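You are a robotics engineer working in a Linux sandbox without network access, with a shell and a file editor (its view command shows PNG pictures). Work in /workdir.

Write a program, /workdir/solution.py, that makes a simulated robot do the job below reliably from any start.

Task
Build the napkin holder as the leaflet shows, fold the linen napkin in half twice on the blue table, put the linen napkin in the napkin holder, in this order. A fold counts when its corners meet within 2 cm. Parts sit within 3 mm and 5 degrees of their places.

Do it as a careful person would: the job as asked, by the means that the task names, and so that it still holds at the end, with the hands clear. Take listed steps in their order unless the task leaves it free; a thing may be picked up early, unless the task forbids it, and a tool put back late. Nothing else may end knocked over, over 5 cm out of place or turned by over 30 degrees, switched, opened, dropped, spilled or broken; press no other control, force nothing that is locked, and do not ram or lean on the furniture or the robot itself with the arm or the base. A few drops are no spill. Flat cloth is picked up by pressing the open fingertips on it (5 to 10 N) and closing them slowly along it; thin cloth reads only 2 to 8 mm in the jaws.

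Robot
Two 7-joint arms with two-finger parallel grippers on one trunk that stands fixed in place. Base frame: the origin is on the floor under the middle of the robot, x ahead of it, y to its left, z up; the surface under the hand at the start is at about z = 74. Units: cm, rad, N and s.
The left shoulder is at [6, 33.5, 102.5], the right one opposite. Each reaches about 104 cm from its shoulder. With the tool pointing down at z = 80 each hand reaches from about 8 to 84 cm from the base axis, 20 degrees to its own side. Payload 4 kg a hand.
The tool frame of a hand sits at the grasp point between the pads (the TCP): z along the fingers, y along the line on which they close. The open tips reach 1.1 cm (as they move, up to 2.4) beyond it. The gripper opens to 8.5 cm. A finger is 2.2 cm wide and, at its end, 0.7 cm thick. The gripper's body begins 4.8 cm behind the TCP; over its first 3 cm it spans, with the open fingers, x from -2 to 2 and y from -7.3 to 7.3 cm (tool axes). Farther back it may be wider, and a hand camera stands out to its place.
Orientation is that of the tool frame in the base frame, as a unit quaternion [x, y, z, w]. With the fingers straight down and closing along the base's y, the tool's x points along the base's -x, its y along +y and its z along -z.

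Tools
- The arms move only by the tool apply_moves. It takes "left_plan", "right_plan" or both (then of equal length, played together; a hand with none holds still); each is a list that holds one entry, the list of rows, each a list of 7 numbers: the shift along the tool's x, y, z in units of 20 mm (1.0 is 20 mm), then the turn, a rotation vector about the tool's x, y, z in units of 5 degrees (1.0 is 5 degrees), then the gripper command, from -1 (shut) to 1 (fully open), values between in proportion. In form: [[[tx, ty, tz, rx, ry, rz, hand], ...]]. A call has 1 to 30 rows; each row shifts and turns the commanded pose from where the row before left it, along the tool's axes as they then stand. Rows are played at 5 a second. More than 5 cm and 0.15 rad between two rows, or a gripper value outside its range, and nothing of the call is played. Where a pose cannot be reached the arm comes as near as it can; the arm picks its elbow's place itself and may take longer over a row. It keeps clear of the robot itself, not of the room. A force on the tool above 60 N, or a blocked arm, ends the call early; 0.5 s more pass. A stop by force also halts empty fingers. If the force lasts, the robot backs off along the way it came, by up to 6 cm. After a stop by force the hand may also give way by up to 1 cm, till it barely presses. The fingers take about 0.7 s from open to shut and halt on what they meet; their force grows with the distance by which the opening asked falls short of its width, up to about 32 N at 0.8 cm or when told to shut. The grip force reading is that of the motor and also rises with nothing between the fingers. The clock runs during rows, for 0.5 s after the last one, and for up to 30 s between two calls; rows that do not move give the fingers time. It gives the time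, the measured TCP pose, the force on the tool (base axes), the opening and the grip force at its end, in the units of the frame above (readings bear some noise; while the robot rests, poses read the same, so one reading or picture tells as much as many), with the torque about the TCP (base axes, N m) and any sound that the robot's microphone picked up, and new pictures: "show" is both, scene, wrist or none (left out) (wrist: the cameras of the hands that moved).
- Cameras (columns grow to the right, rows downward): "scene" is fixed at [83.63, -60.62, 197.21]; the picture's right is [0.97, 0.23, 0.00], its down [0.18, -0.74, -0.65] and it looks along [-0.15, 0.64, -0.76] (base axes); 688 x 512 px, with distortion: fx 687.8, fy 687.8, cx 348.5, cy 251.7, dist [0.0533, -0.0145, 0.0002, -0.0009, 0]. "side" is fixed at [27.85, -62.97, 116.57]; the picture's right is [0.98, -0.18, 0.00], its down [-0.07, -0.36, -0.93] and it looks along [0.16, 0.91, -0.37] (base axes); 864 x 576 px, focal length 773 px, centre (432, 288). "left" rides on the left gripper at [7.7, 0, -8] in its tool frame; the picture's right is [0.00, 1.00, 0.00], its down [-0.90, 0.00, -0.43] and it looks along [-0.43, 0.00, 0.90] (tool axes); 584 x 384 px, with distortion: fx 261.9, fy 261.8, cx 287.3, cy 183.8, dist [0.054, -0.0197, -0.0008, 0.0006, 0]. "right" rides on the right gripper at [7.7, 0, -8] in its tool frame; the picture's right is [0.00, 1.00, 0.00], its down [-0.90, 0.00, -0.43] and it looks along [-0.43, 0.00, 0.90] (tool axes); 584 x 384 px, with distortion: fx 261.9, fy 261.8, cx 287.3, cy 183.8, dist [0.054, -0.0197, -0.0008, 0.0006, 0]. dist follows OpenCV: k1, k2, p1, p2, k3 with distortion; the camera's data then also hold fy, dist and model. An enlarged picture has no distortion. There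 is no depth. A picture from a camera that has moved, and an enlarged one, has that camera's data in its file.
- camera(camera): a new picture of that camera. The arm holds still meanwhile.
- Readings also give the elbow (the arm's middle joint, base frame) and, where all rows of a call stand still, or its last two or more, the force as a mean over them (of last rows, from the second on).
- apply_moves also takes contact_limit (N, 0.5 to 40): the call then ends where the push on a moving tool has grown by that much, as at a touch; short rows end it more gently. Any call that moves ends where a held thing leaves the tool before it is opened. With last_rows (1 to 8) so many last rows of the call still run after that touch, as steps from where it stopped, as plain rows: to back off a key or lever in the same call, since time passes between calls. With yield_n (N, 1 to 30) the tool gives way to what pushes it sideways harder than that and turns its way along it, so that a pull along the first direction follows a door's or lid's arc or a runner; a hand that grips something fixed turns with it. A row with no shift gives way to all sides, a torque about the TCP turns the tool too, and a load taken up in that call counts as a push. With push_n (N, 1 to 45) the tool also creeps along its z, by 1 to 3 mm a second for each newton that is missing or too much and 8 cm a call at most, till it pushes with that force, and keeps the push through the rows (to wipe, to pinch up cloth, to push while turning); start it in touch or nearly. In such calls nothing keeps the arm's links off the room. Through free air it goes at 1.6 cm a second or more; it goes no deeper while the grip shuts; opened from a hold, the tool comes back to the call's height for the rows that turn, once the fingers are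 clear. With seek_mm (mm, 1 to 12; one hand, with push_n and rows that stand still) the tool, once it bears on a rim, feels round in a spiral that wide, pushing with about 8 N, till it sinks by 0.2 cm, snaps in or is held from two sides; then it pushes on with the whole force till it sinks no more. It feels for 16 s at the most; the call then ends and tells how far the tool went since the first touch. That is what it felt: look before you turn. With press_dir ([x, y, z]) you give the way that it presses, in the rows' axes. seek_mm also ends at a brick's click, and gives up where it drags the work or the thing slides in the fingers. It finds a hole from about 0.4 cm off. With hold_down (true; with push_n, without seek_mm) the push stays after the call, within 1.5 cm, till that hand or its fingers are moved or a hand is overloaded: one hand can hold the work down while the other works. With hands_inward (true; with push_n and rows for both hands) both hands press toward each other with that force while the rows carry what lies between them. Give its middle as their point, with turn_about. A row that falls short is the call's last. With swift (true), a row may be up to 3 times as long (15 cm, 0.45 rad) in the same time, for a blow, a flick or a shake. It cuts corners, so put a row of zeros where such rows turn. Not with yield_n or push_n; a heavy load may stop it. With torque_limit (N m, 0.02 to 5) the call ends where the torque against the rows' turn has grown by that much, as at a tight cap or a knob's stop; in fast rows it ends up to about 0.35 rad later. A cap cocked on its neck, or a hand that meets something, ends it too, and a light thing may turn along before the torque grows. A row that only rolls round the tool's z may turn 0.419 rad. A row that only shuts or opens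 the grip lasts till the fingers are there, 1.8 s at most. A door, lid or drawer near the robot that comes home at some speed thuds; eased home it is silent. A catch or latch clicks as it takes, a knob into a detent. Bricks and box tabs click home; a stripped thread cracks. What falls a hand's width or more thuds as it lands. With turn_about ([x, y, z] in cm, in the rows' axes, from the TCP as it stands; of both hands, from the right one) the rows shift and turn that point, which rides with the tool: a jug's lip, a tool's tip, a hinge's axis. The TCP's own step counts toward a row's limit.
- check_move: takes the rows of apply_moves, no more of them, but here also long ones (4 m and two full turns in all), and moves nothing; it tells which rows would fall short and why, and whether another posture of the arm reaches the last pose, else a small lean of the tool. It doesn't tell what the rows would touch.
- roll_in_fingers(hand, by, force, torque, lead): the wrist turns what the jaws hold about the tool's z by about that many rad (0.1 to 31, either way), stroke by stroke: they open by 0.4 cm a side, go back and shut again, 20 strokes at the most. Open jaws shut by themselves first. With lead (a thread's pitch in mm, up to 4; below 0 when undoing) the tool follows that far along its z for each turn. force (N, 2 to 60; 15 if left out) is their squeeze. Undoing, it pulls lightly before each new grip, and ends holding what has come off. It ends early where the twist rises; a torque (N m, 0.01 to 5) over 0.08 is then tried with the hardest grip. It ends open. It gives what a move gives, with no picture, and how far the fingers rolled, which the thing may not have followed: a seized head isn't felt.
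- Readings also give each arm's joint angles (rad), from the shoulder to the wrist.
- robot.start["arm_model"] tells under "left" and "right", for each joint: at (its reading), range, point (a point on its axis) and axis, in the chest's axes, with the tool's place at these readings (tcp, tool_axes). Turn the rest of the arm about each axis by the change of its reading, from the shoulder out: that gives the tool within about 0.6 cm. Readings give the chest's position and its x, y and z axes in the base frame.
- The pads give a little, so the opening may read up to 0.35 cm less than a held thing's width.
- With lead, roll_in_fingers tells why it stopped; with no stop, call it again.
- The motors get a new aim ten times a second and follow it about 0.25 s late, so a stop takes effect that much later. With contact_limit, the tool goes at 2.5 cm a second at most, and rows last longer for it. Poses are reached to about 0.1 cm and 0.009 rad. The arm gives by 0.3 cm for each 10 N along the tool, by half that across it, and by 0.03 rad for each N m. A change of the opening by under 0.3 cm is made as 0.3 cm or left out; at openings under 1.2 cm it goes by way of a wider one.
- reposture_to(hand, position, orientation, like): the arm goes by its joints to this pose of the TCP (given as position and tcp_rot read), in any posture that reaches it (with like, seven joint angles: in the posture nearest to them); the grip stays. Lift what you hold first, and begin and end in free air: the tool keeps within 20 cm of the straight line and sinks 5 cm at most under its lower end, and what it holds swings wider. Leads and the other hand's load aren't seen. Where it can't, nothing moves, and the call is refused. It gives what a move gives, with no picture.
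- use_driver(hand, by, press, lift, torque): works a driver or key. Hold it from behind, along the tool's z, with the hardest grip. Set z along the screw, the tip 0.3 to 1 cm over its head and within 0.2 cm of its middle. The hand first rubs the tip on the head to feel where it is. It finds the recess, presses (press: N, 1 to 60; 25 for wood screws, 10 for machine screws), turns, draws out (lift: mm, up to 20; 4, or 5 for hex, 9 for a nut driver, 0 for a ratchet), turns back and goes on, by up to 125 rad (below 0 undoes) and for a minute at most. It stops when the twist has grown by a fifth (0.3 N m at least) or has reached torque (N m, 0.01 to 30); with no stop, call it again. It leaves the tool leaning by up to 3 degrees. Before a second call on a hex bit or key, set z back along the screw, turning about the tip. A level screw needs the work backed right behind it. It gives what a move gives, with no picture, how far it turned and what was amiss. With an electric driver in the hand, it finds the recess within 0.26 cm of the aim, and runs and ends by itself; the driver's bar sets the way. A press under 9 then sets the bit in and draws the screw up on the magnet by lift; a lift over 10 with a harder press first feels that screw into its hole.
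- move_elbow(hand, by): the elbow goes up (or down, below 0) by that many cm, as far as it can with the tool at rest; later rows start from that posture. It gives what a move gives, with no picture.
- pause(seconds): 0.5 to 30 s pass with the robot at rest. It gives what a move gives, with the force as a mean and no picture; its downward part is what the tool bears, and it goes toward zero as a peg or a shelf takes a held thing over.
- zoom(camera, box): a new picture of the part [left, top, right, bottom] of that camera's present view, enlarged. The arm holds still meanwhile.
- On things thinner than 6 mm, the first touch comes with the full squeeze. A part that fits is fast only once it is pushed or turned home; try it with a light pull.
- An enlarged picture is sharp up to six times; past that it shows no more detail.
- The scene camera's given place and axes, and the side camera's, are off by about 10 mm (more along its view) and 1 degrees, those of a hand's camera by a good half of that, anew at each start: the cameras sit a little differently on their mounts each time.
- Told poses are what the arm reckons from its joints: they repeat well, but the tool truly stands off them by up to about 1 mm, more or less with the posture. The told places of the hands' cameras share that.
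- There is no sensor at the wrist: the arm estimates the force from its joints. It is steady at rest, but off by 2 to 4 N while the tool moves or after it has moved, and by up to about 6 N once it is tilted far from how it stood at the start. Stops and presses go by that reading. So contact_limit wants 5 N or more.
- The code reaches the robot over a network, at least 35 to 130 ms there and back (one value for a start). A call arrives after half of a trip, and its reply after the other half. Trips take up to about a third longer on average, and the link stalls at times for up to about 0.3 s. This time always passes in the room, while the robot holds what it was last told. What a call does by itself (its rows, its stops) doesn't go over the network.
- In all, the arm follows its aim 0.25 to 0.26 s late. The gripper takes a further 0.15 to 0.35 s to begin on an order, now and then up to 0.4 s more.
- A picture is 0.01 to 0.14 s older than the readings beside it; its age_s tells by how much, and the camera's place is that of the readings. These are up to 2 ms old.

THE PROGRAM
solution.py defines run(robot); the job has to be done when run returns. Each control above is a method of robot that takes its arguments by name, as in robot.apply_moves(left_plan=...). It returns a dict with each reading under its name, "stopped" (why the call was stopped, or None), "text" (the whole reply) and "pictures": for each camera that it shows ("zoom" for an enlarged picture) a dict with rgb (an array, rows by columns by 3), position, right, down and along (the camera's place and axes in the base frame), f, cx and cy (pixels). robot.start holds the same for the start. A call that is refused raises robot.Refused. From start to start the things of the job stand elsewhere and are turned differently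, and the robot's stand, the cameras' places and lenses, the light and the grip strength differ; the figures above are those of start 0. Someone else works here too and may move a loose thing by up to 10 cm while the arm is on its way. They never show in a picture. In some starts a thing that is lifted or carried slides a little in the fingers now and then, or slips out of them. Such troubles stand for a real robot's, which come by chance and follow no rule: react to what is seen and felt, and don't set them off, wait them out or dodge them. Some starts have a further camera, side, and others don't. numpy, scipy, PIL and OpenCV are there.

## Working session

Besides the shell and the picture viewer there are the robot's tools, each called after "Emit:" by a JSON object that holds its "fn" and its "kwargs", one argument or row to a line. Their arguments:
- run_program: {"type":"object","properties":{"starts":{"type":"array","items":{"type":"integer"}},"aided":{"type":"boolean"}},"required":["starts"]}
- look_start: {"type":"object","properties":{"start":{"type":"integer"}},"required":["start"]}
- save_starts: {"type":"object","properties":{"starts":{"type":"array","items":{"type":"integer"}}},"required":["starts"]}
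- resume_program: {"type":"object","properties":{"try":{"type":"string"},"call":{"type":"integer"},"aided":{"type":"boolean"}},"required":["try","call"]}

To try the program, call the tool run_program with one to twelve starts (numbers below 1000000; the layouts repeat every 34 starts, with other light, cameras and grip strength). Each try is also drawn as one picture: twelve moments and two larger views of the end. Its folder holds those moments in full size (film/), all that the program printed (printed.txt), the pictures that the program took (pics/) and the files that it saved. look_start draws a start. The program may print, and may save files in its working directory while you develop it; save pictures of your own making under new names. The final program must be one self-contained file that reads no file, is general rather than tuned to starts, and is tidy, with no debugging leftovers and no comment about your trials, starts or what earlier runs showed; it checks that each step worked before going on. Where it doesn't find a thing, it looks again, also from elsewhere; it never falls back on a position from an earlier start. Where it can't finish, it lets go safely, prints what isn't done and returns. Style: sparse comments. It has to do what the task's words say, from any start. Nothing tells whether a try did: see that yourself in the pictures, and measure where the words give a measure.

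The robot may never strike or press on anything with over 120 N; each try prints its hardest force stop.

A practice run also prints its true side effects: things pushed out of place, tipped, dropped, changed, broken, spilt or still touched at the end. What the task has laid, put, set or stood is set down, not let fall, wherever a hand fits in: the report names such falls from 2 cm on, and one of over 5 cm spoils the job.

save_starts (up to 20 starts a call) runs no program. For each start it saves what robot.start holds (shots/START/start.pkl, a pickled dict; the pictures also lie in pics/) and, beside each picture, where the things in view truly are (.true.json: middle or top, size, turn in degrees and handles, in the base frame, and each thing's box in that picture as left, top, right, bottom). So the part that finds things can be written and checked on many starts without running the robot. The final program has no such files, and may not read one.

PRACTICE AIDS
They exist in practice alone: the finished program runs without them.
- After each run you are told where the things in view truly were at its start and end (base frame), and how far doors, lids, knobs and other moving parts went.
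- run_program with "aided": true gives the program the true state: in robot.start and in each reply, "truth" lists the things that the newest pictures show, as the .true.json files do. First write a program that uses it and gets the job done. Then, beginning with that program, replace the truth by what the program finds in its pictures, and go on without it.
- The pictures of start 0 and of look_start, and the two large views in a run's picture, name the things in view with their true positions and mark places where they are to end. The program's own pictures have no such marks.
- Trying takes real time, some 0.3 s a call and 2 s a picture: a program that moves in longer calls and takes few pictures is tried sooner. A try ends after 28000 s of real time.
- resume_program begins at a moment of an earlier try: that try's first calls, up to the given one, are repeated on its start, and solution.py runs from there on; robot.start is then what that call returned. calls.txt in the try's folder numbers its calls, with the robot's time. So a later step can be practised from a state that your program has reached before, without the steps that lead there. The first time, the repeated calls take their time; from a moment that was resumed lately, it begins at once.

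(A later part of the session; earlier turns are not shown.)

```bash
cd /workdir; cat src/parts.py
```

```text
class Box:
    def __init__(self, size, centre, axes):
        self.size, self.centre, self.axes = size, np.asarray(centre, float), axes

    yaw = property(lambda self: angle_of(self.axes[:, 0]))

    def points(self, local):
        return self.centre + np.asarray(local, float) @ self.axes.T

    def shifted(self, x):
        """The box after a level move (x, y, yaw)."""
        return Box(self.size, self.centre + at(x, 0), turn(UP, x[2]) @ self.axes)

    def corners(self):
        return self.points(np.array(list(np.ndindex(2, 2, 2))) * self.size - self.size / 2)

    def footprint(self):
        return cv2.convexHull(self.corners()[:, :2].astype(np.float32))[:, 0]

    def gap(self, P):
        outside = np.abs((np.asarray(P, float) - self.centre) @ self.axes) - self.size / 2
        return np.linalg.norm(np.maximum(outside, 0), axis=-1) + np.minimum(outside.max(-1), 0)

    def outline(self, view):
        """Points on the outline as the view sees it, with the edge's direction and the way inward."""
        eye, half, e, out = (view.pos - self.centre) @ self.axes, self.size / 2, np.eye(3), []
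        for k, i, j in ((0, 1, 2), (1, 2, 0), (2, 0, 1)):
            for a, b in ((1, 1), (1, -1), (-1, 1), (-1, -1)):
                if (a * eye[i] > half[i]) != (b * eye[j] > half[j]):
                    edge = a * half[i] * e[i] + b * half[j] * e[j]
                    out += [(edge + t * e[k], e[k], -edge) for t in np.linspace(0.25 - half[k], half[k] - 0.25, 5 + int(half[k]))]
        return np.array(out)


HOLES = [(a * SOCKET, b * SOCKET) for a in (1, -1) for b in (1, -1)]
GROOVES = [(0, SOCKET), (0, -SOCKET), (-SOCKET, 0)]


def top_marks(sockets):
    """Points on the rims of the base and of these sockets, in the base's frame, whose +x is the open side."""
    out = []
    for c in [(0, 0)] + sockets:
        size = (2.02, 2.02) if all(c) else (21.23, 1.25) if c[1] else (1.25, 21.23) if c[0] else BASE[:2]
        for n in np.array([(1, 0), (-1, 0), (0, 1), (0, -1)]):
            across, along = np.abs(n) @ size, np.abs(perp(n)) @ size
            out += [(at(c + n * across / 2 + perp(n) * t, BASE[2] / 2 - CHAMFER), at(perp(n), 0), at(n if any(c) else -n, 0))
                    for t in np.linspace(0.35 - along / 2, along / 2 - 0.35, 5 + int(along / 2))]
    return np.array(out)


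class Edges:
    """For marks on a box, the nearest places in a picture where the image rises in the marks' direction."""

    def __init__(self, view, box, marks, image, span, least, hidden_by=()):
        P, along, inward = box.points(marks[:, 0]), marks[:, 1] @ box.axes.T, marks[:, 2] @ box.axes.T
        uv = view.project(P)
        t = view.project(P + 0.05 * along) - uv
        n = np.stack([-t[:, 1], t[:, 0]], 1) / (np.linalg.norm(t, axis=1, keepdims=True) + 1e-9)
        n *= np.sign(np.sum(n * (view.project(P + 0.05 * inward) - uv), 1))[:, None]
        s = np.arange(-span - 1, span + 1.01, 0.5)
        line = uv[:, None] + s[None, :, None] * n[:, None]
        profile = view.sample(image, line)
        rise = profile[:, 4:] - profile[:, :-4]
        if rise.ndim == 3:
            rise = np.linalg.norm(rise, axis=2)
        k = np.clip(np.argmax(rise * (1 - 0.3 * (s[2:-2] / span) ** 2), 1), 1, rise.shape[1] - 2)
        a, b, c = (rise[np.arange(len(k)), k + d] for d in (-1, 0, 1))
        offset = s[2:-2][k] + 0.25 * np.clip((a - c) / np.minimum(a - 2 * b + c, -1e-6), -2, 2)
        visible = view.sample(view.free, line[:, [0, -1]]).min(1) > 0.99
        for other in hidden_by:
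            visible &= ~view.covers(other, uv)
        ok = visible & (b > least)
        self.view, self.count = view, int(visible.sum())
        self.local, self.uv, self.n = marks[ok, 0], (uv + offset[:, None] * n)[ok], n[ok]

    def errors(self, box):
        return np.sum((self.view.project(box.points(self.local)) - self.uv) * self.n, 1)


def fit(model, prior, find, spans):
    """Fits model(x), a box, to the edges that find(box, span) gives; returns it and the share of edges that agree."""
    x = np.zeros(len(prior))
    for span in spans:
        edges = find(model(x), span)

        def errors(x):
            box = model(x)
            return np.concatenate([e.errors(box) for e in edges] + [x / prior])
        x = optimize.least_squares(errors, x, loss="cauchy", f_scale=max(span / 4, 0.6), x_scale=prior, max_nfev=12).x
    agree = np.sum(np.abs(errors(x)[:-len(x)]) < 1.5)
    return model(x), agree / max(sum(e.count for e in edges), 12)


def outline_edges(views, box, span, hidden_by=()):
    return [Edges(v, box, box.outline(v), v.tint, span, 5, hidden_by) for v in views]


def base_edges(views, base, span, sockets, hidden_by=()):
    if span > 5:
        return outline_edges(views, base, span, hidden_by)
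    return [Edges(v, base, top_marks(sockets), v.shade, span, 1.2, hidden_by) for v in views]


def match(grid, image, length, width, margin, angles):
    """For each cell, how well a rectangle there covers the image and leaves its margin free, and at which angle."""
    n = math.ceil((math.hypot(length, width) / 2 + margin + 0.5) / grid.cell)
    xy = np.stack(np.mgrid[-n:n + 1, -n:n + 1], -1) * grid.cell
    scores = []
    for a in angles:
        out = np.maximum(np.abs(xy @ heading(a)) - length / 2, np.abs(xy @ perp(heading(a))) - width / 2)
        inside, ring = np.clip(-out / grid.cell, 0, 1), (out > 0.4) & (out < 0.4 + margin)
        scores.append(cv2.filter2D(image, -1, inside / inside.sum() - 0.6 * ring / ring.sum(), borderType=cv2.BORDER_CONSTANT))
    return np.max(scores, 0), np.asarray(angles)[np.argmax(scores, 0)]


def spot_base(views):
    """The base as a wooden square with blue around it, or None."""
    grid = Grid((15, -30), (95, 70), 0.4)
    layers = [grid.seen(v, np.clip((v.warm - 0.1) / 0.15, -1, 1), BASE_TOP) for v in views]
    wood = sum(m * ok for m, ok in layers) / np.maximum(sum(ok for _, ok in layers), 1).astype(np.float32)
    score, angle = match(grid, wood, BASE[0], BASE[1], 1.5, np.radians(np.arange(0, 90, 3)))
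    k = np.unravel_index(np.argmax(score), score.shape)
    return Box(BASE, at(grid.xy[k], TABLE + BASE[2] / 2), turn(UP, angle[k])) if score[k] > 0.8 else None


def face_open_side(views, base):
    """Turns the base's frame so that +x is the side without a groove."""
    def contrast(box):
        t = np.linspace(-9, 9, 19)
        groove, board = (box.points(np.c_[np.full(19, x), t, np.full(19, 0.8)]) for x in (SOCKET, SOCKET - 2))
        seen = [v.sample(v.free, v.project(groove)) > 0.99 for v in views]
        steps = np.concatenate([(v.sample(v.shade, v.project(board)) - v.sample(v.shade, v.project(groove)))[ok] for v, ok in zip(views, seen)])
        return np.median(np.abs(steps)) if len(steps) else np.inf
    return min((base.shifted((0, 0, k * math.pi / 2)) for k in range(4)), key=contrast)


def calibrate(groups, base):
    """Fits the base together with the mounting error of each group's camera."""
    prior = np.array([3, 3, 0.3] + [0.7, 0.7, 0.7, 0.02, 0.02, 0.02] * len(groups))
    views = sum(groups, [])

    def model(x, start):
        for k, group in enumerate(groups):
            for v in group:
                v.mount(fixes[k] + x[3 + 6 * k:9 + 6 * k])
        model.x = x
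        return start.shifted(x)
    fixes = np.zeros((len(groups), 6))
    base, _ = fit(lambda x: model(x, base), prior, lambda b, span: outline_edges(views, b, span), (18, 10, 6))
    fixes = fixes + model.x[3:].reshape(-1, 6)
    base = face_open_side(views, base)
    base, share = fit(lambda x: model(x, base), prior, lambda b, span: base_edges(views, b, span, HOLES + GROOVES), (4, 2, 2))
    return base, fixes + model.x[3:].reshape(-1, 6), share


def occupied(grid, views, heights):
    """From -1 to 1: whether something other than the blue top fills these heights over each cell in every view."""
    layers = [grid.seen(v, v.thing, TABLE + z) for v in views for z in heights]
    lowest = np.sort([np.where(ok, m, 1) for m, ok in layers], 0)[:len(heights)].mean(0)
    return np.where(sum(ok for _, ok in layers) > len(heights), lowest, -1).astype(np.float32)


def settle(views, box, spans=(6, 3, 2), hidden_by=()):
    return fit(box.shifted, np.array([1.5, 1.5, 0.5]), lambda b, span: outline_edges(views, b, span, hidden_by), spans)


def spot_parts(grid, views, allowed, size, axes):
    """Boxes of this size and attitude that rest on the table, the best seen first."""
    extent, found = np.abs(axes) @ size, []
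    filled = occupied(grid, views, np.linspace(0.3, extent[2] - 0.4, 3))
    score, angle = match(grid, filled, extent[0], extent[1], 0.8, np.arange(0, math.pi, 0.1 if extent[0] < 10 else 0.04))
    score[~allowed] = 0
    for _ in range(14):
        k = np.unravel_index(np.argmax(score), score.shape)
        if score[k] < 0.8:
            break
        box = Box(size, at(grid.xy[k], TABLE + extent[2] / 2), turn(UP, angle[k]) @ axes)
        box, share = settle(views, box)
        if share > 0.55 and share + score[k] > 1.8:
            found.append((share + score[k], box))
        score[grid.fill(box.footprint(), 1.2 + extent[1] / 2)] = 0
    return [box for _, box in sorted(found, key=lambda f: -f[0])]


class Room:
    """The table top, and the leaflet that leans back at its far side."""

    def __init__(self, views):
        self.grid = grid = Grid((14, -22), (96, 112), 0.3)
        votes = sum(np.where(m < -0.5, 1.01, -1) * ok for m, ok in (grid.seen(v, v.thing, TABLE) for v in views))
        blue = largest(grid.grown(grid.grown(votes > 0, -0.7), 0.7))
        front = grid.xy[np.argmax(blue, 0), 0, 0][blue.any(0)]
        self.near = float(front[np.abs(front - np.percentile(front, 30)) < 0.5].mean()) - RIM
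        self.right = float(np.percentile(grid.xy[0, np.argmax(blue, 1), 1][blue.any(1)], 20))
        self.foot, self.back = self.find_leaflet(views, blue)
        level = np.dstack([grid.xy, np.full(blue.shape, TABLE)])
        self.top = np.all((grid.xy > (self.near + 0.5, self.right)) & (grid.xy < (self.near + 64, 100)), -1) & (self.leaflet_gap(level) > 0.3)

    def find_leaflet(self, views, blue):
        """The middle of the leaflet's foot, a bright edge of known length, and the way that it leans."""
        grid = self.grid
        layers = [grid.seen(v, v.colour[..., 0].copy(), TABLE) for v in views]
        red = np.ma.median(np.ma.array([m for m, _ in layers], mask=[~ok for _, ok in layers]), 0)
        paper = np.clip((red - np.ma.median(red[blue])) / 6, 0, 1).filled(0.3).astype(np.float32)
        xy = np.stack(np.mgrid[-50:51, -90:91], -1) * grid.cell
        angles, scores = np.arange(-0.4, 0.4, 0.02), []
        for a in angles:
            deep, wide = xy @ heading(a), np.abs(xy @ perp(heading(a))) - LEAFLET / 2
            zones = [(0, 1.5, wide < 0, 1), (0, 7, wide < 0, 1), (-1.5, 0, wide < 0, -1), (0, 2, (wide > 0) & (wide < 3), -0.4)]
            masks = [((deep > lo) & (deep < hi) & side, weight) for lo, hi, side, weight in zones]
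            scores.append(cv2.filter2D(paper, -1, sum(m * w / m.sum() for m, w in masks)))
        likely = (np.abs(grid.xy[..., 0] - self.near - 44) < 14) & (np.abs(grid.xy[..., 1] - 45) < 25)
        k, i, j = np.unravel_index(np.argmax(np.array(scores) - 9 * ~likely), (len(angles), *blue.shape))
        return grid.xy[i, j], heading(angles[k])

    def leaflet_gap(self, P):
        d = np.asarray(P, float) - at(self.foot, TABLE)
        return np.max([d @ at(-0.81 * self.back, 0.59), np.abs(d[..., :2] @ perp(self.back)) - LEAFLET / 2, d[..., 2] - 27], 0)


def largest(mask):
    blobs, n = ndimage.label(mask)
    return blobs == 1 + np.argmax(np.bincount(blobs.ravel())[1:]) if n else mask
```

```bash
cd /workdir; cat src/build.py
```

```text
def hand_points(p, R, width, dense=False):
    """Points on the fingers, the gripper's body, the camera and the wrist."""
    y, tip = width / 2, tip_reach(width)
    half = [(x, y + dy, tip - dz) for x in (-1.1, 0, 1.1) for dy, dz in ((0, 0), (0.7, 0), (0.9, 1.5), (1.2, 3.2))]
    half += [(x, b, z) for x in (-2, 2) for b, z in ((y + 3.6, tip - 5), (6.3 + width / 8.5, -5.5), (6.3 + width / 8.5, -7.8))]
    half += [(10.5, 3, -7), (10.5, 3, -12), (5, 3, -6.5)] + [(x, b, z) for x, b in ((6, 0), (4, 4), (0, 6), (-4, 4), (-6, 0)) for z in (-14, -22)]
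    if dense:
        half += [(x, b, z) for x in (-2, 2) for b in (1, 2.5, 4, 5.5) for z in (-4, -5.5, -7, -8.5)]
        half += [(x, b, z) for x, b in ((-4, 0), (-3.5, 2), (-2.5, 4)) for z in np.arange(-18, -9, 1.5)]
    return p + np.array(half + [(x, -b, z) for x, b, z in half]) @ R.T


class Builder:
    """Puts the slats and posts into the base with the left hand."""

    def __init__(self, rig):
        self.rig, self.arm = rig, rig.left
        self.base = self.room = self.held = self.origin = None
        self.loose, self.filled = [], []

    def free_sockets(self, size):
        return [s for s in (GROOVES if size is SLAT else HOLES) if s not in self.filled]

    def seat(self, socket):
        size, sunk = (POST, 1.2) if all(socket) else (SLAT, 0.9)
        centre = self.base.points(at(socket, (BASE[2] + size[2]) / 2 - sunk))
        return Box(size, centre, self.base.axes @ turn(UP, 0 if socket[1] else math.pi / 2))

    def seated(self):
        return [self.seat(s) for s in self.filled]

    def view_from(self, arm, p, yaw, tilt=(0, 0)):
        rise = [(at(arm.p, 92), None)] if arm.p[2] < 90 else []
        arm.width = 8.5 if arm.p[2] >= 90 else arm.width
        arm.via(rise + [(p, down(yaw, tilt))])
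        return arm.look()

    def circle(self, arm, centre, yaws):
        """Views of the base from different sides, heights and leans."""
        plan = zip(yaws, (96, 101, 95, 99), (6, -6, 7, -7), (0.0, -0.25, 0.1, -0.15))
        return [self.view_from(arm, at(centre + perp(heading(yaw)) * side - heading(yaw) * lean * 20, z), yaw, heading(yaw) * lean) for yaw, z, side, lean in plan]

    def survey(self):
        stations = [((50, 26, 102), -4.7), ((56, 45, 104), -3.1), ((48, 72, 102), -1.5), ((42, 58, 102), -0.1), ((44, 38, 102), -0.7)]
        if dist(self.arm.p, stations[0][0]) > dist(self.arm.p, stations[-2][0]):
            stations.reverse()
        return [self.view_from(self.arm, p, yaw) for p, yaw in stations]

    def get_bearings(self):
        left, right = self.rig.left, self.rig.right
        first = [right.look()]
        for p, yaw in (((40, 10, 108), -0.1), ((50, -2, 108), -4.4), (None, None)):
            self.base = spot_base(first)
            if self.base or p is None:
                break
            first.append(self.view_from(right, p, yaw))
        if not self.base:
            raise Trouble("the holder's base was not found")
        centre = self.base.centre[:2]
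        theirs = first + self.circle(right, centre, (-0.2, -1.4, -2.5, -3.4))
        right.go((26, -34, 108), down(-2.5))
        survey = self.survey()
        ours = self.circle(left, centre, (-4.7, -3.6, -2.4, -1.4))
        self.base, fixes, share = calibrate([ours + survey, theirs], spot_base(ours[-2:] + theirs[-2:]) or self.base)
        dbg('cal', self, share, fixes)
        if share < 0.6:
            raise Trouble("the cameras could not be checked against the base")
        left.fix, right.fix = fixes
        self.room = Room(survey + ours + theirs)
        self.find_parts(survey)

    def find_parts(self, views):
        grid = self.room.grid
        allowed = self.room.top & ~grid.fill(self.base.footprint(), 0.3)
        self.loose = []
        for size in (SLAT, POST):
            if self.free_sockets(size):
                for box in spot_parts(grid, views, allowed, size, np.eye(3))[:len(self.free_sockets(size))]:
                    self.loose.append(box)
                    allowed &= ~grid.fill(box.footprint(), 0.8)
        dbg('parts', self)

    def find_base(self, views):
        rough = spot_base(views)
        if rough:
            rough = rough.shifted((0, 0, wrap(rough.yaw - self.base.yaw, math.pi / 2) - (rough.yaw - self.base.yaw)))
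            self.base = rough
            return self.refit_base(views, (10, 5, 3, 2))
        return False

    def refit_base(self, views, spans=(5, 3, 2)):
        hidden = self.seated() + ([self.held_box()] if self.held else [])
        sockets = self.free_sockets(SLAT) + self.free_sockets(POST)
        base, share = fit(self.base.shifted, np.array([1, 1, 0.05]), lambda b, span: base_edges(views, b, span, sockets, hidden), spans)
        dbg('base', self, base, share)
        if share > 0.6:
            self.base = base
        return share > 0.6

    def held_box(self, held=None):
        held, p, R = held or self.held, self.arm.p, self.arm.R
        return Box(held.size, p + R @ held.centre, R @ held.axes)

    @staticmethod
    def tool_for(held, box):
        R = box.axes @ held.axes.T
        return box.centre - R @ held.centre, R

    def cost(self, held, box, width, others):
        """How awkward it is to hold the box there with this grasp; infinite where it cannot be done."""
        p, R = self.tool_for(held, box)
        stretch, room = self.arm.stretch(p + 4 * UP, R), self.arm.wrist_room(p, R)
        points = hand_points(p, R, width)
        gap = min([self.room.leaflet_gap(points).min() - 1] + [o.gap(points).min() for o in others])
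        if stretch > 0.5 or room < 0.4 or gap < -0.35:
            return math.inf
        return max(0, stretch + 2) * 0.4 + 4 * max(0, 0.5 - gap) + 2 * max(0, 0.8 - room)

    def goals(self, held):
        """The seats that this grasp can fill, with their cost."""
        out, turns = [], 2 if held.size is SLAT else 4
        for socket in self.free_sockets(held.size):
            for k in range(turns):
                goal = self.seat(socket).shifted((0, 0, 2 * math.pi * k / turns))
                out.append((self.cost(held, Box(goal.size, goal.centre + UP * 0.8, goal.axes), goal.size[1] + 0.8, self.seated()), socket, goal))
        return [g for g in out if g[0] < math.inf]

    def plan(self, parts):
        """The part and the grasp that are easiest to take and to put in."""
        options = []
        for part in parts:
            slat = part.size is SLAT
            others = [o for o in self.loose if o is not part] + self.seated() + [self.base]
            for shift in (2.0, 3.5, 5.0, 6.5) if slat else (0.0,):
                for lean in (0, 0.15, -0.15, 0.3, -0.3, 0.45, -0.45):
                    R = down(math.pi, (lean, 0))
                    p = np.array([shift, 0, part.size[2] / 2 - 1.55]) - R[:, 2] * tip_reach(part.size[1])
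                    held = Box(part.size, -R.T @ p, R.T)
                    goals = self.goals(held)
                    for k in range(0, 4, 2 if slat else 1):
                        box = part.shifted((0, 0, k * math.pi / 2))
                        take = self.cost(held, box, part.size[1] + 1.6, others) + 3 * abs(lean) + 0.1 * shift
                        roll = self.arm.unwound(*self.tool_for(held, box))
                        for put, socket, goal in goals:
                            swing = abs(self.arm.unwound(*self.tool_for(held, goal)) - roll)
                            options.append((take + put + 0.1 * swing, part, box, held))
        best = min(options, key=lambda o: o[0], default=(math.inf,))
        return best[1:] if best[0] < math.inf else None

    def travel(self, p, R):
        """Goes over everything on the table, and turns only well away from the leaflet."""
        arm, z = self.arm, max(p[2], 86)
        limit = self.room.foot[0] - (14 if self.held and self.held.size is SLAT else 4)
        start, end = (np.array([min(q[0], limit), q[1], z]) for q in (arm.p, p))
        return arm.via([(at(arm.p, max(arm.p[2], z)), None), (start, None), (end, R), (at(p, z), R), (p, R)], level=True)

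    def arrive(self, p, R):
        for _ in range(3):
            self.arm.go(p, R, step=2.5)
            if dist(self.arm.p, p) < 0.07 and np.linalg.norm(rotvec(self.arm.R.T @ R)) < 0.008:
                break

    def take(self, part, box, held):
        arm, width = self.arm, part.size[1]
        others = [o for o in self.loose if o is not part]
        p, R = self.tool_for(held, box)
        arm.width = width + 3
        self.travel(p + UP * 6.5, R)
        for _ in range(2):
            found, share = settle([arm.look()], box, (12, 6, 3, 2), others)
            dbg('part', self, found, share)
            if share < 0.6:
                return False
            shift, box = dist(found.centre, box.centre), found
            p, R = self.tool_for(held, box)
            if shift < 0.6:
                break
            arm.go(p + UP * 6.5, R)
        arm.go(p + UP * 2.2, R, width=width + 1.6)
        if arm.go(p, R, step=0.6, contact_limit=8):
            arm.go(p + UP * 8)
            return False
        arm.grip(0)
        self.loose.remove(part)
        if abs(arm.opening - width) > 0.3:
            arm.grip(width + 1.6)
            arm.go(p + UP * 8)
            return False
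        R = arm.R
        self.held = Box(part.size, R.T @ (box.centre - arm.p), R.T @ box.axes)
        self.origin = box
        arm.go(arm.p + UP * 7.5, step=2.5)
        dbg('lifted', self)
        return True

    def holding(self):
        if self.held and abs(self.arm.opening - self.held.size[1]) > 0.35:
            self.held = None
        return self.held is not None

    def put_in(self):
        arm = self.arm
        for _ in range(3):
            goals = self.goals(self.held) if self.holding() else []
            if not goals:
                return False
            roll = arm.unwound(arm.p, arm.R)
            _, socket, goal = min(goals, key=lambda g: g[0] + 0.1 * abs(arm.unwound(*self.tool_for(self.held, g[2])) - roll))
            p, R = self.tool_for(self.held, goal)
            aside = at(unit(self.base.centre[:2] - goal.centre[:2]) * 4 + unit(R[:2, 0]) * 3, 0) if goal.size is SLAT else 0
            self.travel(p + UP * 7 + aside, R)
            if not self.holding():
                return False
            yaw = goal.yaw - self.base.yaw
            if self.refit_base([arm.look()]):
                goal = self.seat(socket)
                return self.insert(socket, goal.shifted((0, 0, self.base.yaw + yaw - goal.yaw)))
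            arm.go(at(self.base.centre * 0.6 + arm.p * 0.4, 102))
            self.find_base([arm.look()])
        return False

    def insert(self, socket, goal):
        arm = self.arm
        p, R = self.tool_for(self.held, goal)
        sunk = BASE_TOP - goal.centre[2] + goal.size[2] / 2
        arm.go(p + UP * 7, R)
        self.arrive(p + UP * 3.2, R)
        dbg('hover', self, goal)
        if not self.holding():
            return False
        arm.via([(p + UP * (sunk + 0.3), R)] + [(p + UP * z, R) for z in np.arange(sunk + 0.1, -0.2, -0.21)], step=0.45, contact_limit=12)
        dbg('seek', self, goal)
        if arm.p[2] - p[2] > sunk - 0.35 and self.holding():
            arm.push(10, seek_mm=3.5)
            dbg('seek', self, goal)
        if arm.p[2] - p[2] > sunk - 0.3 or not self.holding():
            arm.go(p + UP * 7, step=2)
            return False
        return self.press_home(socket, self.held_box(), goal)

    def press_home(self, socket, part, goal):
        """Lets go, and presses with the shut fingertips, whose height then tells whether the part is home."""
        arm, R = self.arm, self.arm.R
        arm.go(arm.p + UP * 0.1, width=goal.size[1] + 0.9)
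        self.held = None
        lowest = R[:, 2] * tip_reach(0) + R[:, 0] * np.clip(-R[2, 0] * 8, -0.9, 0.9)
        p = at(part.centre, goal.centre[2] + goal.size[2] / 2) - lowest
        arm.via([(arm.p + UP * 3.2, None), (p + UP * 2.2, R)])
        arm.go(p + UP * 1.4, R, width=0)
        arm.go(p - UP * 0.9, R, step=0.3, contact_limit=7)
        arm.push(20)
        proud = arm.p[2] - p[2]
        dbg('press', self, goal, proud)
        arm.go(arm.p + UP * 5)
        if abs(proud) < 0.3:
            self.filled.append(socket)
        return abs(proud) < 0.3

    def set_down(self, box):
        arm = self.arm
        p, R = self.tool_for(self.held, box)
        self.travel(p + UP * 7.5, R)
        arm.go(p + UP * 3, R)
        arm.go(p - UP * 0.6, R, step=0.4, contact_limit=9)
        arm.grip(box.size[1] + 1.6, rows=3)
        self.held = None
        arm.go(arm.p + UP * 7)
        self.loose.append(box)

    def slide_base(self, offset, moves):
        """Pushes on the base's left side with the open fingertips, this far from its middle, through these level moves."""
        arm, base = self.arm, self.base
        skew = wrap(base.yaw, QUARTER)
        R, out = down(skew - QUARTER), at(heading(skew + QUARTER), 0)
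        p = at(base.centre[:2] + heading(skew) * offset, TABLE + 0.6 + tip_reach(8.5)) + out * (BASE[1] / 2 + 1.2)
        held = Box(BASE, R.T @ (base.centre - p), R.T @ base.axes)
        arm.width = 8.5
        self.travel(p + out * 2.3 + UP * 8, R)
        arm.go(p + out * 2.3, R, step=2)
        arm.via([(p, R)] + [self.tool_for(held, base.shifted(move)) for move in moves], step=0.8, spin=0.04)
        dbg('pushed', self, offset, moves[-1], arm.force)
        arm.via([(arm.p + (0, 1.5, z), None) for z in (0, 12)])
        for yaw in (-1.6, -2.6, -0.9):
            if self.find_base([self.view_from(arm, at(base.centre[:2] + moves[-1][:2], 102), yaw)]):
                return
        raise Trouble("the holder was not found again")

    def make_room(self):
        """Sets the holder square at the table's right edge, so that the right hand can work beside it."""
        for _ in range(3):
            skew, corners = wrap(self.base.yaw, QUARTER), self.base.footprint()
            room = corners[:, 1].min() - self.room.right - 0.8
            shift = min(corners[:, 1].max() - 17, room)
            if abs(skew) > 0.17 and room > -2:
                lever = heading(skew) * math.copysign(9.4, skew)
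                self.slide_base(math.copysign(7.5, skew), [at(spun(lever, a) - lever, a) for a in -skew * np.linspace(0.2, 1, 5)])
            elif shift > 1.5:
                self.slide_base(0, [np.array([0, -shift, -skew * min(1, shift / 4)])])
            else:
                return

    def build(self):
        self.get_bearings()
        for _ in range(20):
            size = SLAT if self.free_sockets(SLAT) else POST
            if not self.free_sockets(size):
                return
            plan = self.plan([b for b in self.loose if b.size is size])
            if not (plan and self.take(*plan) and self.put_in()):
                dbg('failed', self)
                self.misses = getattr(self, 'misses', 0) + 1
                if self.holding():
                    self.set_down(self.origin)
                else:
                    self.find_parts(self.survey())
                if self.misses > 2: break
        raise Trouble("the holder is not complete")
```

```bash
cd /workdir; cat src/cloth.py src/dbg.py; cat exp.py; cat exp_047.py; cat res.py; cat mk.sh
```

```text
SIDE, BESIDE_EDGE = 35.5, 2.9
X, Y = np.eye(2)


def tip_of(arm):
    return arm.p + arm.R[:, 2] * tip_reach(arm.opening)


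def tip_pose(arm, tip, yaw, lean=(0.0, 0.0), way=None):
    """The pose with the shut fingertips at tip, leaning as given and then this way as far as the reach requires."""
    tip = np.asarray(tip, float)
    way = heading(arm.bearing(tip)) if way is None else way
    for a in np.arange(0, 1.3, 0.02):
        R = down(yaw, np.asarray(lean) + way * a)
        p = tip - R[:, 2] * tip_reach(0)
        if arm.stretch(p, R) < -1 and arm.bend(p, R) < 1.9:
            break
    return p, R


def within(arm, p, R):
    """The pose, drawn back towards the shoulder as far as the reach requires."""
    return p - at(heading(arm.plane(p, R)), 0) * 1.1 * max(arm.stretch(p, R) + 0.7, 0), R


def raised(arm, z):
    return within(arm, at(arm.p, max(arm.p[2], z)), arm.R)


def apart(one, other):
    """Roughly the gap between two hands in these poses."""
    balls = np.array([(0, 0, 0, 2.5), (0, 4, -6, 3.3), (0, -4, -6, 3.3), (7.7, 0, -9, 4), (0, 0, -14, 5.5), (0, 0, -22, 6), (0, 0, -31, 6.5), (0, 0, -40, 6.5)])
    a, b = (p + balls[:, :3] @ R.T for p, R in (one, other))
    return (np.linalg.norm(a[:, None] - b, axis=2) - balls[:, 3] - balls[:, 3:]).min()


def pinch_pose(arm, spot, yaw, width, least=0.0):
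    """Open fingertips on the spot; the hand leans about the line on which they close, so that both touch."""
    outward = heading(yaw) @ heading(arm.bearing(spot))
    way = heading(yaw) * np.sign(outward) if abs(outward) > 0.4 or least else heading(arm.bearing(spot))
    R = tip_pose(arm, spot, yaw, way * least, way)[1]
    low_edge = at(R[:2, 0] * np.clip(-R[2, 0] * 8, -1, 1), -1.1 * abs(R[2, 0]) - (width / 2 + 0.5) * abs(R[2, 1]))
    return spot - low_edge - R[:, 2] * tip_reach(width), R


def jaw_pose(point, R, width, finger=1):
    """The pose with the pad of the lower (1) or the upper (-1) fingertip at this point."""
    return point + R[:, 1] * np.sign(R[2, 1]) * finger * width / 2 - R[:, 2] * tip_reach(width), R


def overhead(arm, centre, height, yaw=-QUARTER):
    """The pose from which the hand's camera has this point of the table in the middle of its free field."""
    for a in np.arange(0, 0.8, 0.02):
        R = down(yaw, heading(arm.bearing(centre)) * a)
        ray = R @ [-0.25, 0, 0.99]
        p = at(centre, TABLE) + ray * height / ray[2] - R @ [7.7, 0, -8]
        if arm.stretch(p, R) < -1:
            break
    return p, R


def yellow(view):
    return np.clip((view.warm - np.interp(view.light, (480, 700), (0.14, 0.03))) / 0.05, -1, 1).astype(np.float32)


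class Outline:
    """The napkin's outline on a level plane, anticlockwise in steps of STEP."""
    STEP = 0.2

    def __init__(self, grid, mask, known):
        contours, _ = cv2.findContours(mask.astype(np.uint8), cv2.RETR_EXTERNAL, cv2.CHAIN_APPROX_NONE)
        line = max(contours, key=cv2.contourArea)[:, 0, ::-1] * grid.cell + grid.lo
        line = ndimage.gaussian_filter1d(line, 1.0, axis=0, mode="wrap")
        area = cv2.contourArea(line.astype(np.float32), True)
        line = np.vstack([line, line[:1]])[::1 if area > 0 else -1]
        run = np.r_[0, np.cumsum(np.linalg.norm(np.diff(line, axis=0), axis=1))]
        self.points = np.stack([np.interp(np.arange(0, run[-1], self.STEP), run, c) for c in line.T], 1)
        self.area, self.centre = abs(area), grid.xy[mask].mean(0)
        self.seen = grid.value(grid.grown(~known, 0.45), self.points, 1) < 0.5

    def along(self, k, by):
        return self.points[(k + np.round(np.asarray(by) / self.STEP).astype(int)) % len(self.points)]

    def inward(self, k):
        return perp(unit(self.along(k, 1.2) - self.along(k, -1.2)))

    def straight(self, k, sense, slack=0.35):
        """How far the outline runs straight from point k, and in which direction."""
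        for length in np.arange(2.0, 40, 0.4):
            line = self.along(k, sense * np.arange(0.8, length + 0.5, self.STEP))
            way = unit(line[-1] - line[0])
            if np.abs((line - line[0]) @ perp(way)).max() > slack or not self.seen[(k + sense * int(length / self.STEP)) % len(self.seen)]:
                break
        return length, unit(self.along(k, sense * min(length, 8)) - self.along(k, sense * 0.8))

    def corners(self):
        """Convex corners as (score, index); a square one that stands out between straight hems scores most."""
        ahead, behind = (np.roll(self.points, -s * 12, 0) - self.points for s in (1, -1))
        bend = wrap(np.arctan2(*ahead.T[::-1]) - np.arctan2(*-behind.T[::-1]))
        found = []
        for k in np.flatnonzero((bend == ndimage.maximum_filter1d(bend, 21, mode="wrap")) & (bend > 0.7) & self.seen):
            (a, one), (b, other) = self.straight(k, 1), self.straight(k, -1)
            found.append((min(a, b, 7) + 0.3 * min(max(a, b), 12) - 6 * abs(one @ other) + 0.4 * dist(self.points[k], self.centre), k))
        return sorted(found, reverse=True)

    def farthest(self, way):
        return int(np.argmax(self.points @ way))

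    def hem(self, through, way, half=2.0):
        """Where the outline crosses the line through a point, going this way."""
        d = self.points - through
        along = (d @ way)[(np.abs(d @ perp(way)) < half) & (d @ way > 0)]
        return through + way * np.median(along[along > along.max() - 2.5])

    def frame(self, way):
        """The middle, the axis nearest to this way and the two extents of the enclosing rectangle."""
        centre, _, degrees = cv2.minAreaRect(self.points.astype(np.float32))
        axis = spun(way, wrap(math.radians(degrees) - angle_of(way), QUARTER))
        return np.array(centre), axis, np.ptp(self.points @ axis), np.ptp(self.points @ perp(axis))

import pickle, traceback
ORDER = []
T0 = time.time()
NAP = False
LOG = open('log.txt', 'w')
VIEWS = []
np.set_printoptions(precision=2, suppress=True, linewidth=200)
def log(*a):
    print(*a, file=LOG, flush=True)
def truth(rig, name):
    return [t for t in rig.last.get('truth', []) if t['name'] == name and 'centre' in t]
def nap(rig):
    t = truth(rig, 'linen napkin')
    return t[0] if t else None
def st(rig, tag, arms='L'):
    o = f"[{rig.last['t']:.0f}s c{rig.calls} v{len(VIEWS)-1}] {tag}"
    for a in (rig.left, rig.right):
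        if a.name[0].upper() in arms:
            o += f" {a.name[0].upper()} p={a.p} F={a.force} w={a.opening} gf={a.read('grip_force')}"
    n = nap(rig)
    if n and NAP: o += f" nap={n['own_corners']} open={n['lies_open']} top={n['top_z']}"
    log(o)
Rig.calls = 0
_call = Rig.call
def call(self, name, **kw):
    r = _call(self, name, **kw); self.calls += 1
    if 'short' in r['text'] or 'reach' in r['text']: log('   TEXT', ' | '.join(l for l in r['text'].split('\n') if 'short' in l or 'reach' in l)[:300], self.left.q, self.right.q, self.left.p, self.right.p, [x.name+':'+str(x.lineno) for x in traceback.extract_stack()[-6:-2]])
    if r.get('stopped') and ('force on the tool changed' not in r['stopped'] or 'contact_limit' not in kw): log('   STOP', r['stopped'][:200])
    if 'seek_mm' in kw: log('   SEEK', r['text'][:260].replace('\n', ' '))
    return r
Rig.call = call
_look = Arm.look
def look(self):
    v = _look(self); pic = dict(self.rig.last['pictures'][self.name]); pic['rgb'] = None
    VIEWS.append(dict(arm=self.name, pic=pic, opening=self.opening, p=self.p, R=self.R, fix=self.fix, truth=self.rig.last.get('truth'), call=self.rig.calls))
    cv2.imwrite(f'v{len(VIEWS)-1:03d}.png', v.rgb[..., ::-1])
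    pickle.dump(VIEWS, open('views.pkl', 'wb'))
    return v
Arm.look = look
def err(rig, box):
    name, per = {21.2: ('side slat', 180), 2.0: ('corner post', 90), 27.8: ('napkin holder', 90)}[box.size[0]]
    T = truth(rig, name)
    if not T: return f'at {box.centre}'
    t = min(T, key=lambda t: dist(t['centre'], box.centre))
    return f"err {box.centre - t['centre']} {wrap(math.degrees(box.yaw) - t['yaw'], per):.0f} tilt {t['tilt']}/{math.degrees(math.acos(min(1,abs(box.axes[2,2])))):.1f}"
def dbg(tag, self, *a):
    rig = self.rig
    if tag == 'go_on': return rig.last['t'] < LIMIT
    if tag == 'sweep':
        SWEEPS.append(SWEEPS.pop(0)); st(rig, f'sweep {SWEEPS[-1]}', ''); return SWEEPS[-1]
    if tag == 'cal': st(rig, f'cal {a[0]:.2f} {a[1][:, :3].ravel()} {err(rig, self.base)}', '')
    elif tag == 'parts': st(rig, 'parts ' + ' '.join(f'{b.size[0]}{b.centre}' for b in self.loose), '')
    elif tag in ('base', 'part'): st(rig, f'{tag} {a[1]:.2f} {err(rig, a[0])}', '')
    elif tag == 'grasp':
        h = self.held_box(); VIEWS[-1]['held'] = (self.held.size, self.held.centre, self.held.axes)
        st(rig, f'{tag} {a[1]:.2f} {err(rig, a[0])} moved {a[0].centre - h.centre} {np.degrees(rotvec(h.axes.T @ a[0].axes))}', '')
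    elif tag == 'hover': st(rig, f'hover {self.held_box().centre - a[0].centre} lean {np.linalg.norm(split(self.arm.R)[1]):.2f}')
    elif tag == 'seek': st(rig, f'seek {self.held_box().centre - a[0].centre}')
    elif tag == 'press': st(rig, f'press {a[1]:.2f}')
    elif tag == 'lifted': st(rig, tag)
    elif tag == 'seen':
        o = a[0]; M, n, l, w = o.frame(X); VIEWS[-1]['outline'] = o.points; pickle.dump(VIEWS, open('views.pkl', 'wb'))
        st(rig, f'seen area {o.area / SIDE ** 2:.3f} M {M} a {angle_of(n):.2f} size {l:.2f} {w:.2f} hidden {np.sum(~o.seen)} {K(rig)}', '')
    elif tag == 'pinched': st(rig, 'pinched ' + ' '.join(f'{arm.name[0]} {tip_of(arm)} lean {np.linalg.norm(split(R)[1]):.2f} F {arm.force[2]} w {arm.opening}' for arm, (p, R) in a[0].items()), '')
    elif tag in ('hung', 'in', 'end', 'got', 'combed'):
        if rig.last.get('truth') is not None: rig.left.look(); rig.right.look() if tag not in ('hung', 'combed') else 0
        st(rig, f'{tag} w {rig.left.opening} {rig.right.opening} {K(rig)}' + (f' tip {tip_of(rig.right)}' if tag == 'got' else ''), '')
    elif tag == 'took':
        if rig.last.get('truth') is not None: rig.left.look()
        n = nap(rig); k = np.array(n['own_corners'])[ORDER] if n and ORDER else None
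        st(rig, f"took w {rig.left.opening} {rig.right.opening} tips {tip_of(rig.left)} {tip_of(rig.right)} K {str(k.tolist()).replace(' ','') if k is not None else ''} top {n and n['top_z']}", '')
    elif tag == 'flat':
        n = nap(rig)
        if n:
            k = np.array(n['own_corners'])[:, :2]; ORDER[:] = [int(np.argmax(k @ w)) for w in ((-1, -1), (1, -1), (1, 1), (-1, 1))]
    elif tag == 'mishap': ORDER[:] = []; st(rig, f'mishap {a[0]} w {rig.left.opening} {rig.right.opening}', '')
    elif tag == 'lowest': st(rig, f'lowest {a[0]} {a[1]:.2f} {K(rig)}', '')
    else: st(rig, tag + ' ' + ' '.join(map(str, a)), '')
def K(rig):
    n = nap(rig)
    if not n: return ''
    k = np.array(n['own_corners']); d = sorted(dist(k[i], k[j]) for i in range(4) for j in range(i))
    if ORDER:
        k = k[ORDER]
        if d[-1] > 20: return f"F1 near {(k[0] - k[1]).round(1)} far {(k[3] - k[2]).round(1)} z {k[:, 2]}"
        c = (k - k.mean(0)).round(1)
        return f"F2 max {d[-1]:.1f} x {c[:, 0]} y {c[:, 1]} z {k[:, 2]} top {n['top_z']}"
    return f"K {str(k.tolist()).replace(' ','')} pairs {d[0]:.1f} {d[1]:.1f} max {d[-1]:.1f} top {n['top_z']}"
_legs = Arm.legs
def legs(self, goals, level=False):
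    out = _legs(self, goals, level)
    if self.opening < 1.1 and self.opening > 0.05 and max(abs(l.change) for l in out) > 3.3: log('   LONG ROLL', self.name, [round(l.change, 1) for l in out], [x.name+':'+str(x.lineno) for x in traceback.extract_stack()[-6:-2]])
    return out
Arm.legs = legs

def run(robot):
    rig,b,f=restore(robot,'047_start0'); left,right=rig.left,rig.right
    ORDER[:]=[0,1,2,3]
    try:
        f.where=np.array([f.near+19,f.lane+9]); o=f.see(40,0)
        f.fold_twice(o); o=f.see(34,0); f.lay_in(o)
    except Exception: log(traceback.format_exc()); return
    left.width=8.5; rig.move({right:[(right.p+UP*5,None),((26,-34,108),down(-2.5))],left:[(left.p+UP*5,None),overhead(left,f.base.centre[:2],32)]}); snap(f,'end'); log(K(rig))
import os
def ticket(tag):
    for k in range(100):
        try: os.mkdir(f'/tmp/ticket_{tag}_{k}'); return k
        except OSError: pass
def kk(rig):
    rig.left.look(); return np.array(nap(rig)['own_corners'])[ORDER]
def mid_poses(f,outline,w,inset=1.5):
    middle, axis, _, _ = outline.frame(X)
    u, yaw, poses = perp(axis), angle_of(axis) - QUARTER, {}
    for arm, side, least, i in ((f.right, -1, 0.3, 1.5), (f.left, 1, 0.0, inset)):
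        spot = outline.hem(middle, u * side) - u * side * i
        ends = [outline.hem(outline.hem(middle, u * side) - u * side * 2.5, axis * end, 1.0) for end in (1, -1)]
        poses[arm] = pinch_pose(arm, at(spot + axis * (axis @ (np.mean(ends, 0) - spot)), TABLE), yaw, w, least)
    return poses
def unjam(f):
    left=f.left; p, R = left.p, left.R; ws=[left.opening]
    for roll in (0.5, -0.5, 0.7, -0.7):
        if left.opening < 0.85: break
        left.go(p + UP * 0.2, R, width=1.8); left.go(p + UP * 0.05, turn(UP, roll) @ R); left.grip(0); left.go(p, R); ws.append(left.opening)
    return ws
def moved(k0,k1):
    d=k1-k0
    return f"top {d[0,0]:.1f} {-d[3,0]:.1f} excess {d[0,0]-d[1,0]:.1f} {d[2,0]-d[3,0]:.1f}"
def grab(f,poses,w,first,force):
    rig=f.rig
    if tip_of(f.left)[2]>80:
        try: f.pinch(poses,w,first=first,force=force)
        except Mishap: pass
        return
    for a in poses: a.width=w
    rig.move({a:[(p+UP*2.5,R)] for a,(p,R) in poses.items()})
    if first:
        f.gather(poses,w,first); rig.move({a: [(a.p + UP, None)] for a in poses}); rig.play({a: [(a.p, a.R, x) for x in np.linspace(first, w, 4)] for a in poses})
    f.gather(poses,w,0,force=force)
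def trial(f,outline,w,first,force,inset):
    rig=f.rig; poses=mid_poses(f,outline,w,inset); k0=np.array(nap(rig)['own_corners'])[ORDER]
    grab(f,poses,w,first,force); wr=f.right.opening; ws=unjam(f); k1=kk(rig)
    n=math.ceil(w/0.9)
    rig.play({a:[(a.p+a.R[:,2]*0.8*(tip_reach(0)-tip_reach(x)),a.R,x) for x in list(np.linspace(0,w+0.5 if w<8 else w,n+1)[1:])+[min(w+0.5,8.5)]*2] for a in poses},push_n=5)
    rig.move({a:[(p+UP*2.5,R)] for a,(p,R) in poses.items()},step=1.5); k2=kk(rig)
    log(f"TRIAL w{w} f{first} F{force} i{inset} | {moved(k0,k1)} | wl {ws} wr {wr} | rest {moved(k0,k2)} v{len(VIEWS)-2}")
def edge_lay(f,y):
    f.carry(f.across(y, ((-7, 19), (-7, 10), (2, 8), (10, 5), (18.5, 1.4)), 0.3))
    f.release(X, ((0, 0.6), (0.2, 1.5), (0.8, 2.5), (1.5, 3.5), (2.2, 4), (3, 4), (4, 4)))
    f.where = np.array([f.near + 14, y + f.span / 2])
def cycle(f,outline,way,w,inset,drift,tilt,force,y):
    rig=f.rig; middle, axis, _, width = outline.frame(way)
    u,poses=perp(axis),{}; yaw=angle_of(u)-math.pi
    for arm, side, least in ((f.right, -1, 0.3 if way[0] else 0.1), (f.left, 1, 0.0)):
        s = at(outline.hem(middle + u * side * (width / 2 - 1.9), axis, 0.8) - axis * inset,TABLE)
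        p,R=pinch_pose(arm, s, yaw, w, least)
        T=Rot.from_rotvec(np.cross(-UP,at(-axis,0))*tilt).as_matrix()
        poses[arm]=(s+T@(p-s)+UP*abs(tilt)*(w/2+0.5),T@R)
    log(f"CYCLE way {way} w{w} i{inset} d{drift} t{tilt} F{force}")
    f.pinch(poses,w,drift=at(-drift*axis,0),force=force)
    start, angle = f.take_up_line()
    f.carry([f.hold(start - axis, angle, 8), f.hold(start - axis * 5, angle, 20)]); dbg('hung',f)
    if not way[0]: f.carry(f.across(y,((5,20),)))
    edge_lay(f,y)
    return f.see(36,0)
TRIALS=[(8.5,None,8,1.5),(8.5,5,8,1.5),(8.5,None,18,1.5),(6.2,None,8,1.5),(6.2,None,18,1.5),(4.6,None,14,1.5),(7.2,None,12,0.7)]
CYCLES=[(6.4,2.5,3.2,0,8),(6.4,2.5,3.2,0.1,8),(8.5,3.5,4.2,0,8),(6.4,2.5,0,0.05,8),(6.4,2.5,3.2,0,18),(4.6,1.6,2.3,0.1,16)]
def stow(f,middles):
    rig=f.rig; v=V
    dbg('flat',f); f.fold_once(*middles); o=f.see(40,0)
    if abs(o.frame(X)[2]-SIDE-0.6)>1.5 or abs(o.frame(X)[3]-SIDE/2-0.3)>1.5: raise Mishap('F1')
    if v%3:
        for k in range(7): trial(f,o,*TRIALS[(k+v)%7])
        o=f.see(40,0)
    w,first,force,inset=TRIALS[(0,2,4)[v//3%3]]; k0=np.array(nap(rig)['own_corners'])[ORDER]
    grab(f,mid_poses(f,o,w,inset),w,first,force); ws=unjam(f); log(f"F2 w{w} F{force} {moved(k0,kk(rig))} wl {ws}")
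    start, angle = f.take_up_line(-0.1)
    f.carry([f.hold(start, angle, 8), f.hold(start, angle, 19)]); dbg('hung',f)
    y=f.lane+3
    edge_lay(f,y+(5 if v%2 else 0)); o=f.see(36,0); k=0
    try:
        while rig.last['t']<LIMIT+200 and max(o.frame(X)[2:])<23:
            o=cycle(f,o,-Y if v%2 and k==0 else X,*CYCLES[(k+v//2)%6],y); k+=1
    except Mishap as m: log('stop',m); f.put_down()
Folder.fold_and_stow=stow
def run(robot):
    global LIMIT,V
    rig=Rig(robot); V=ticket('047'); log('variant',V,time.ctime())
    try:
        b=Builder(rig); b.build(); b.make_room()
        f=Folder(rig,b.room,b.base,b.seated()); log('lane',round(f.lane,1),round(f.near,1),time.ctime())
        LIMIT=rig.last['t']+330
        f.work()
    except Exception: log(traceback.format_exc())
    log('DONE',time.ctime())

def restore(robot, name):
    s=pickle.load(open('/workdir/states.pkl','rb'))[name]
    rig=Rig(robot); rig.left.fix,rig.right.fix=s['fix']['left'],s['fix']['right']
    room=Room.__new__(Room); room.__dict__.update(s['room']); room.grid=Grid((14, -22), (96, 112), 0.3); room.near=round((room.near-4.5)/5)*5+4.5
    b=Builder(rig); b.room=room; b.base=Box(BASE,s['base']['centre'],turn(UP,math.radians(s['base']['yaw']))); b.filled=GROOVES+HOLES
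    for a in (rig.left,rig.right): a.width=a.opening if a.opening>1.4 else 0
    return rig,b,Folder(rig,room,b.base,b.seated())
def snap(f,tag,cams='L'):
    rig=f.rig
    for c in cams:
        if c in 'LR': (rig.left if c=='L' else rig.right).look()
        else: rig.call('camera',camera={'S':'scene','D':'side'}[c])
    n=nap(rig); k=np.array(n['own_corners'])[ORDER] if n and ORDER else None
    st(rig,f"{tag} w {rig.left.opening} {rig.right.opening} tips {tip_of(rig.left)} {tip_of(rig.right)} j7 {rig.left.q[6]:.2f} {rig.right.q[6]:.2f} K {str(k.tolist()).replace(' ','') if k is not None else ''} top {n and n['top_z']}",'')
def order(rig):
    k=np.array(nap(rig)['own_corners']); near=np.argsort(k[:,0]); a,b=near[:2]
    for c,d in ((near[2],near[3]),(near[3],near[2])):
        if abs(a-d) in (1,3) and abs(b-c) in (1,3): ORDER[:]=[a,b,c,d]
cat src/base.py src/vision.py src/parts.py src/build.py src/dbg.py "$@" > solution.py; python3 -m py_compile solution.py
```

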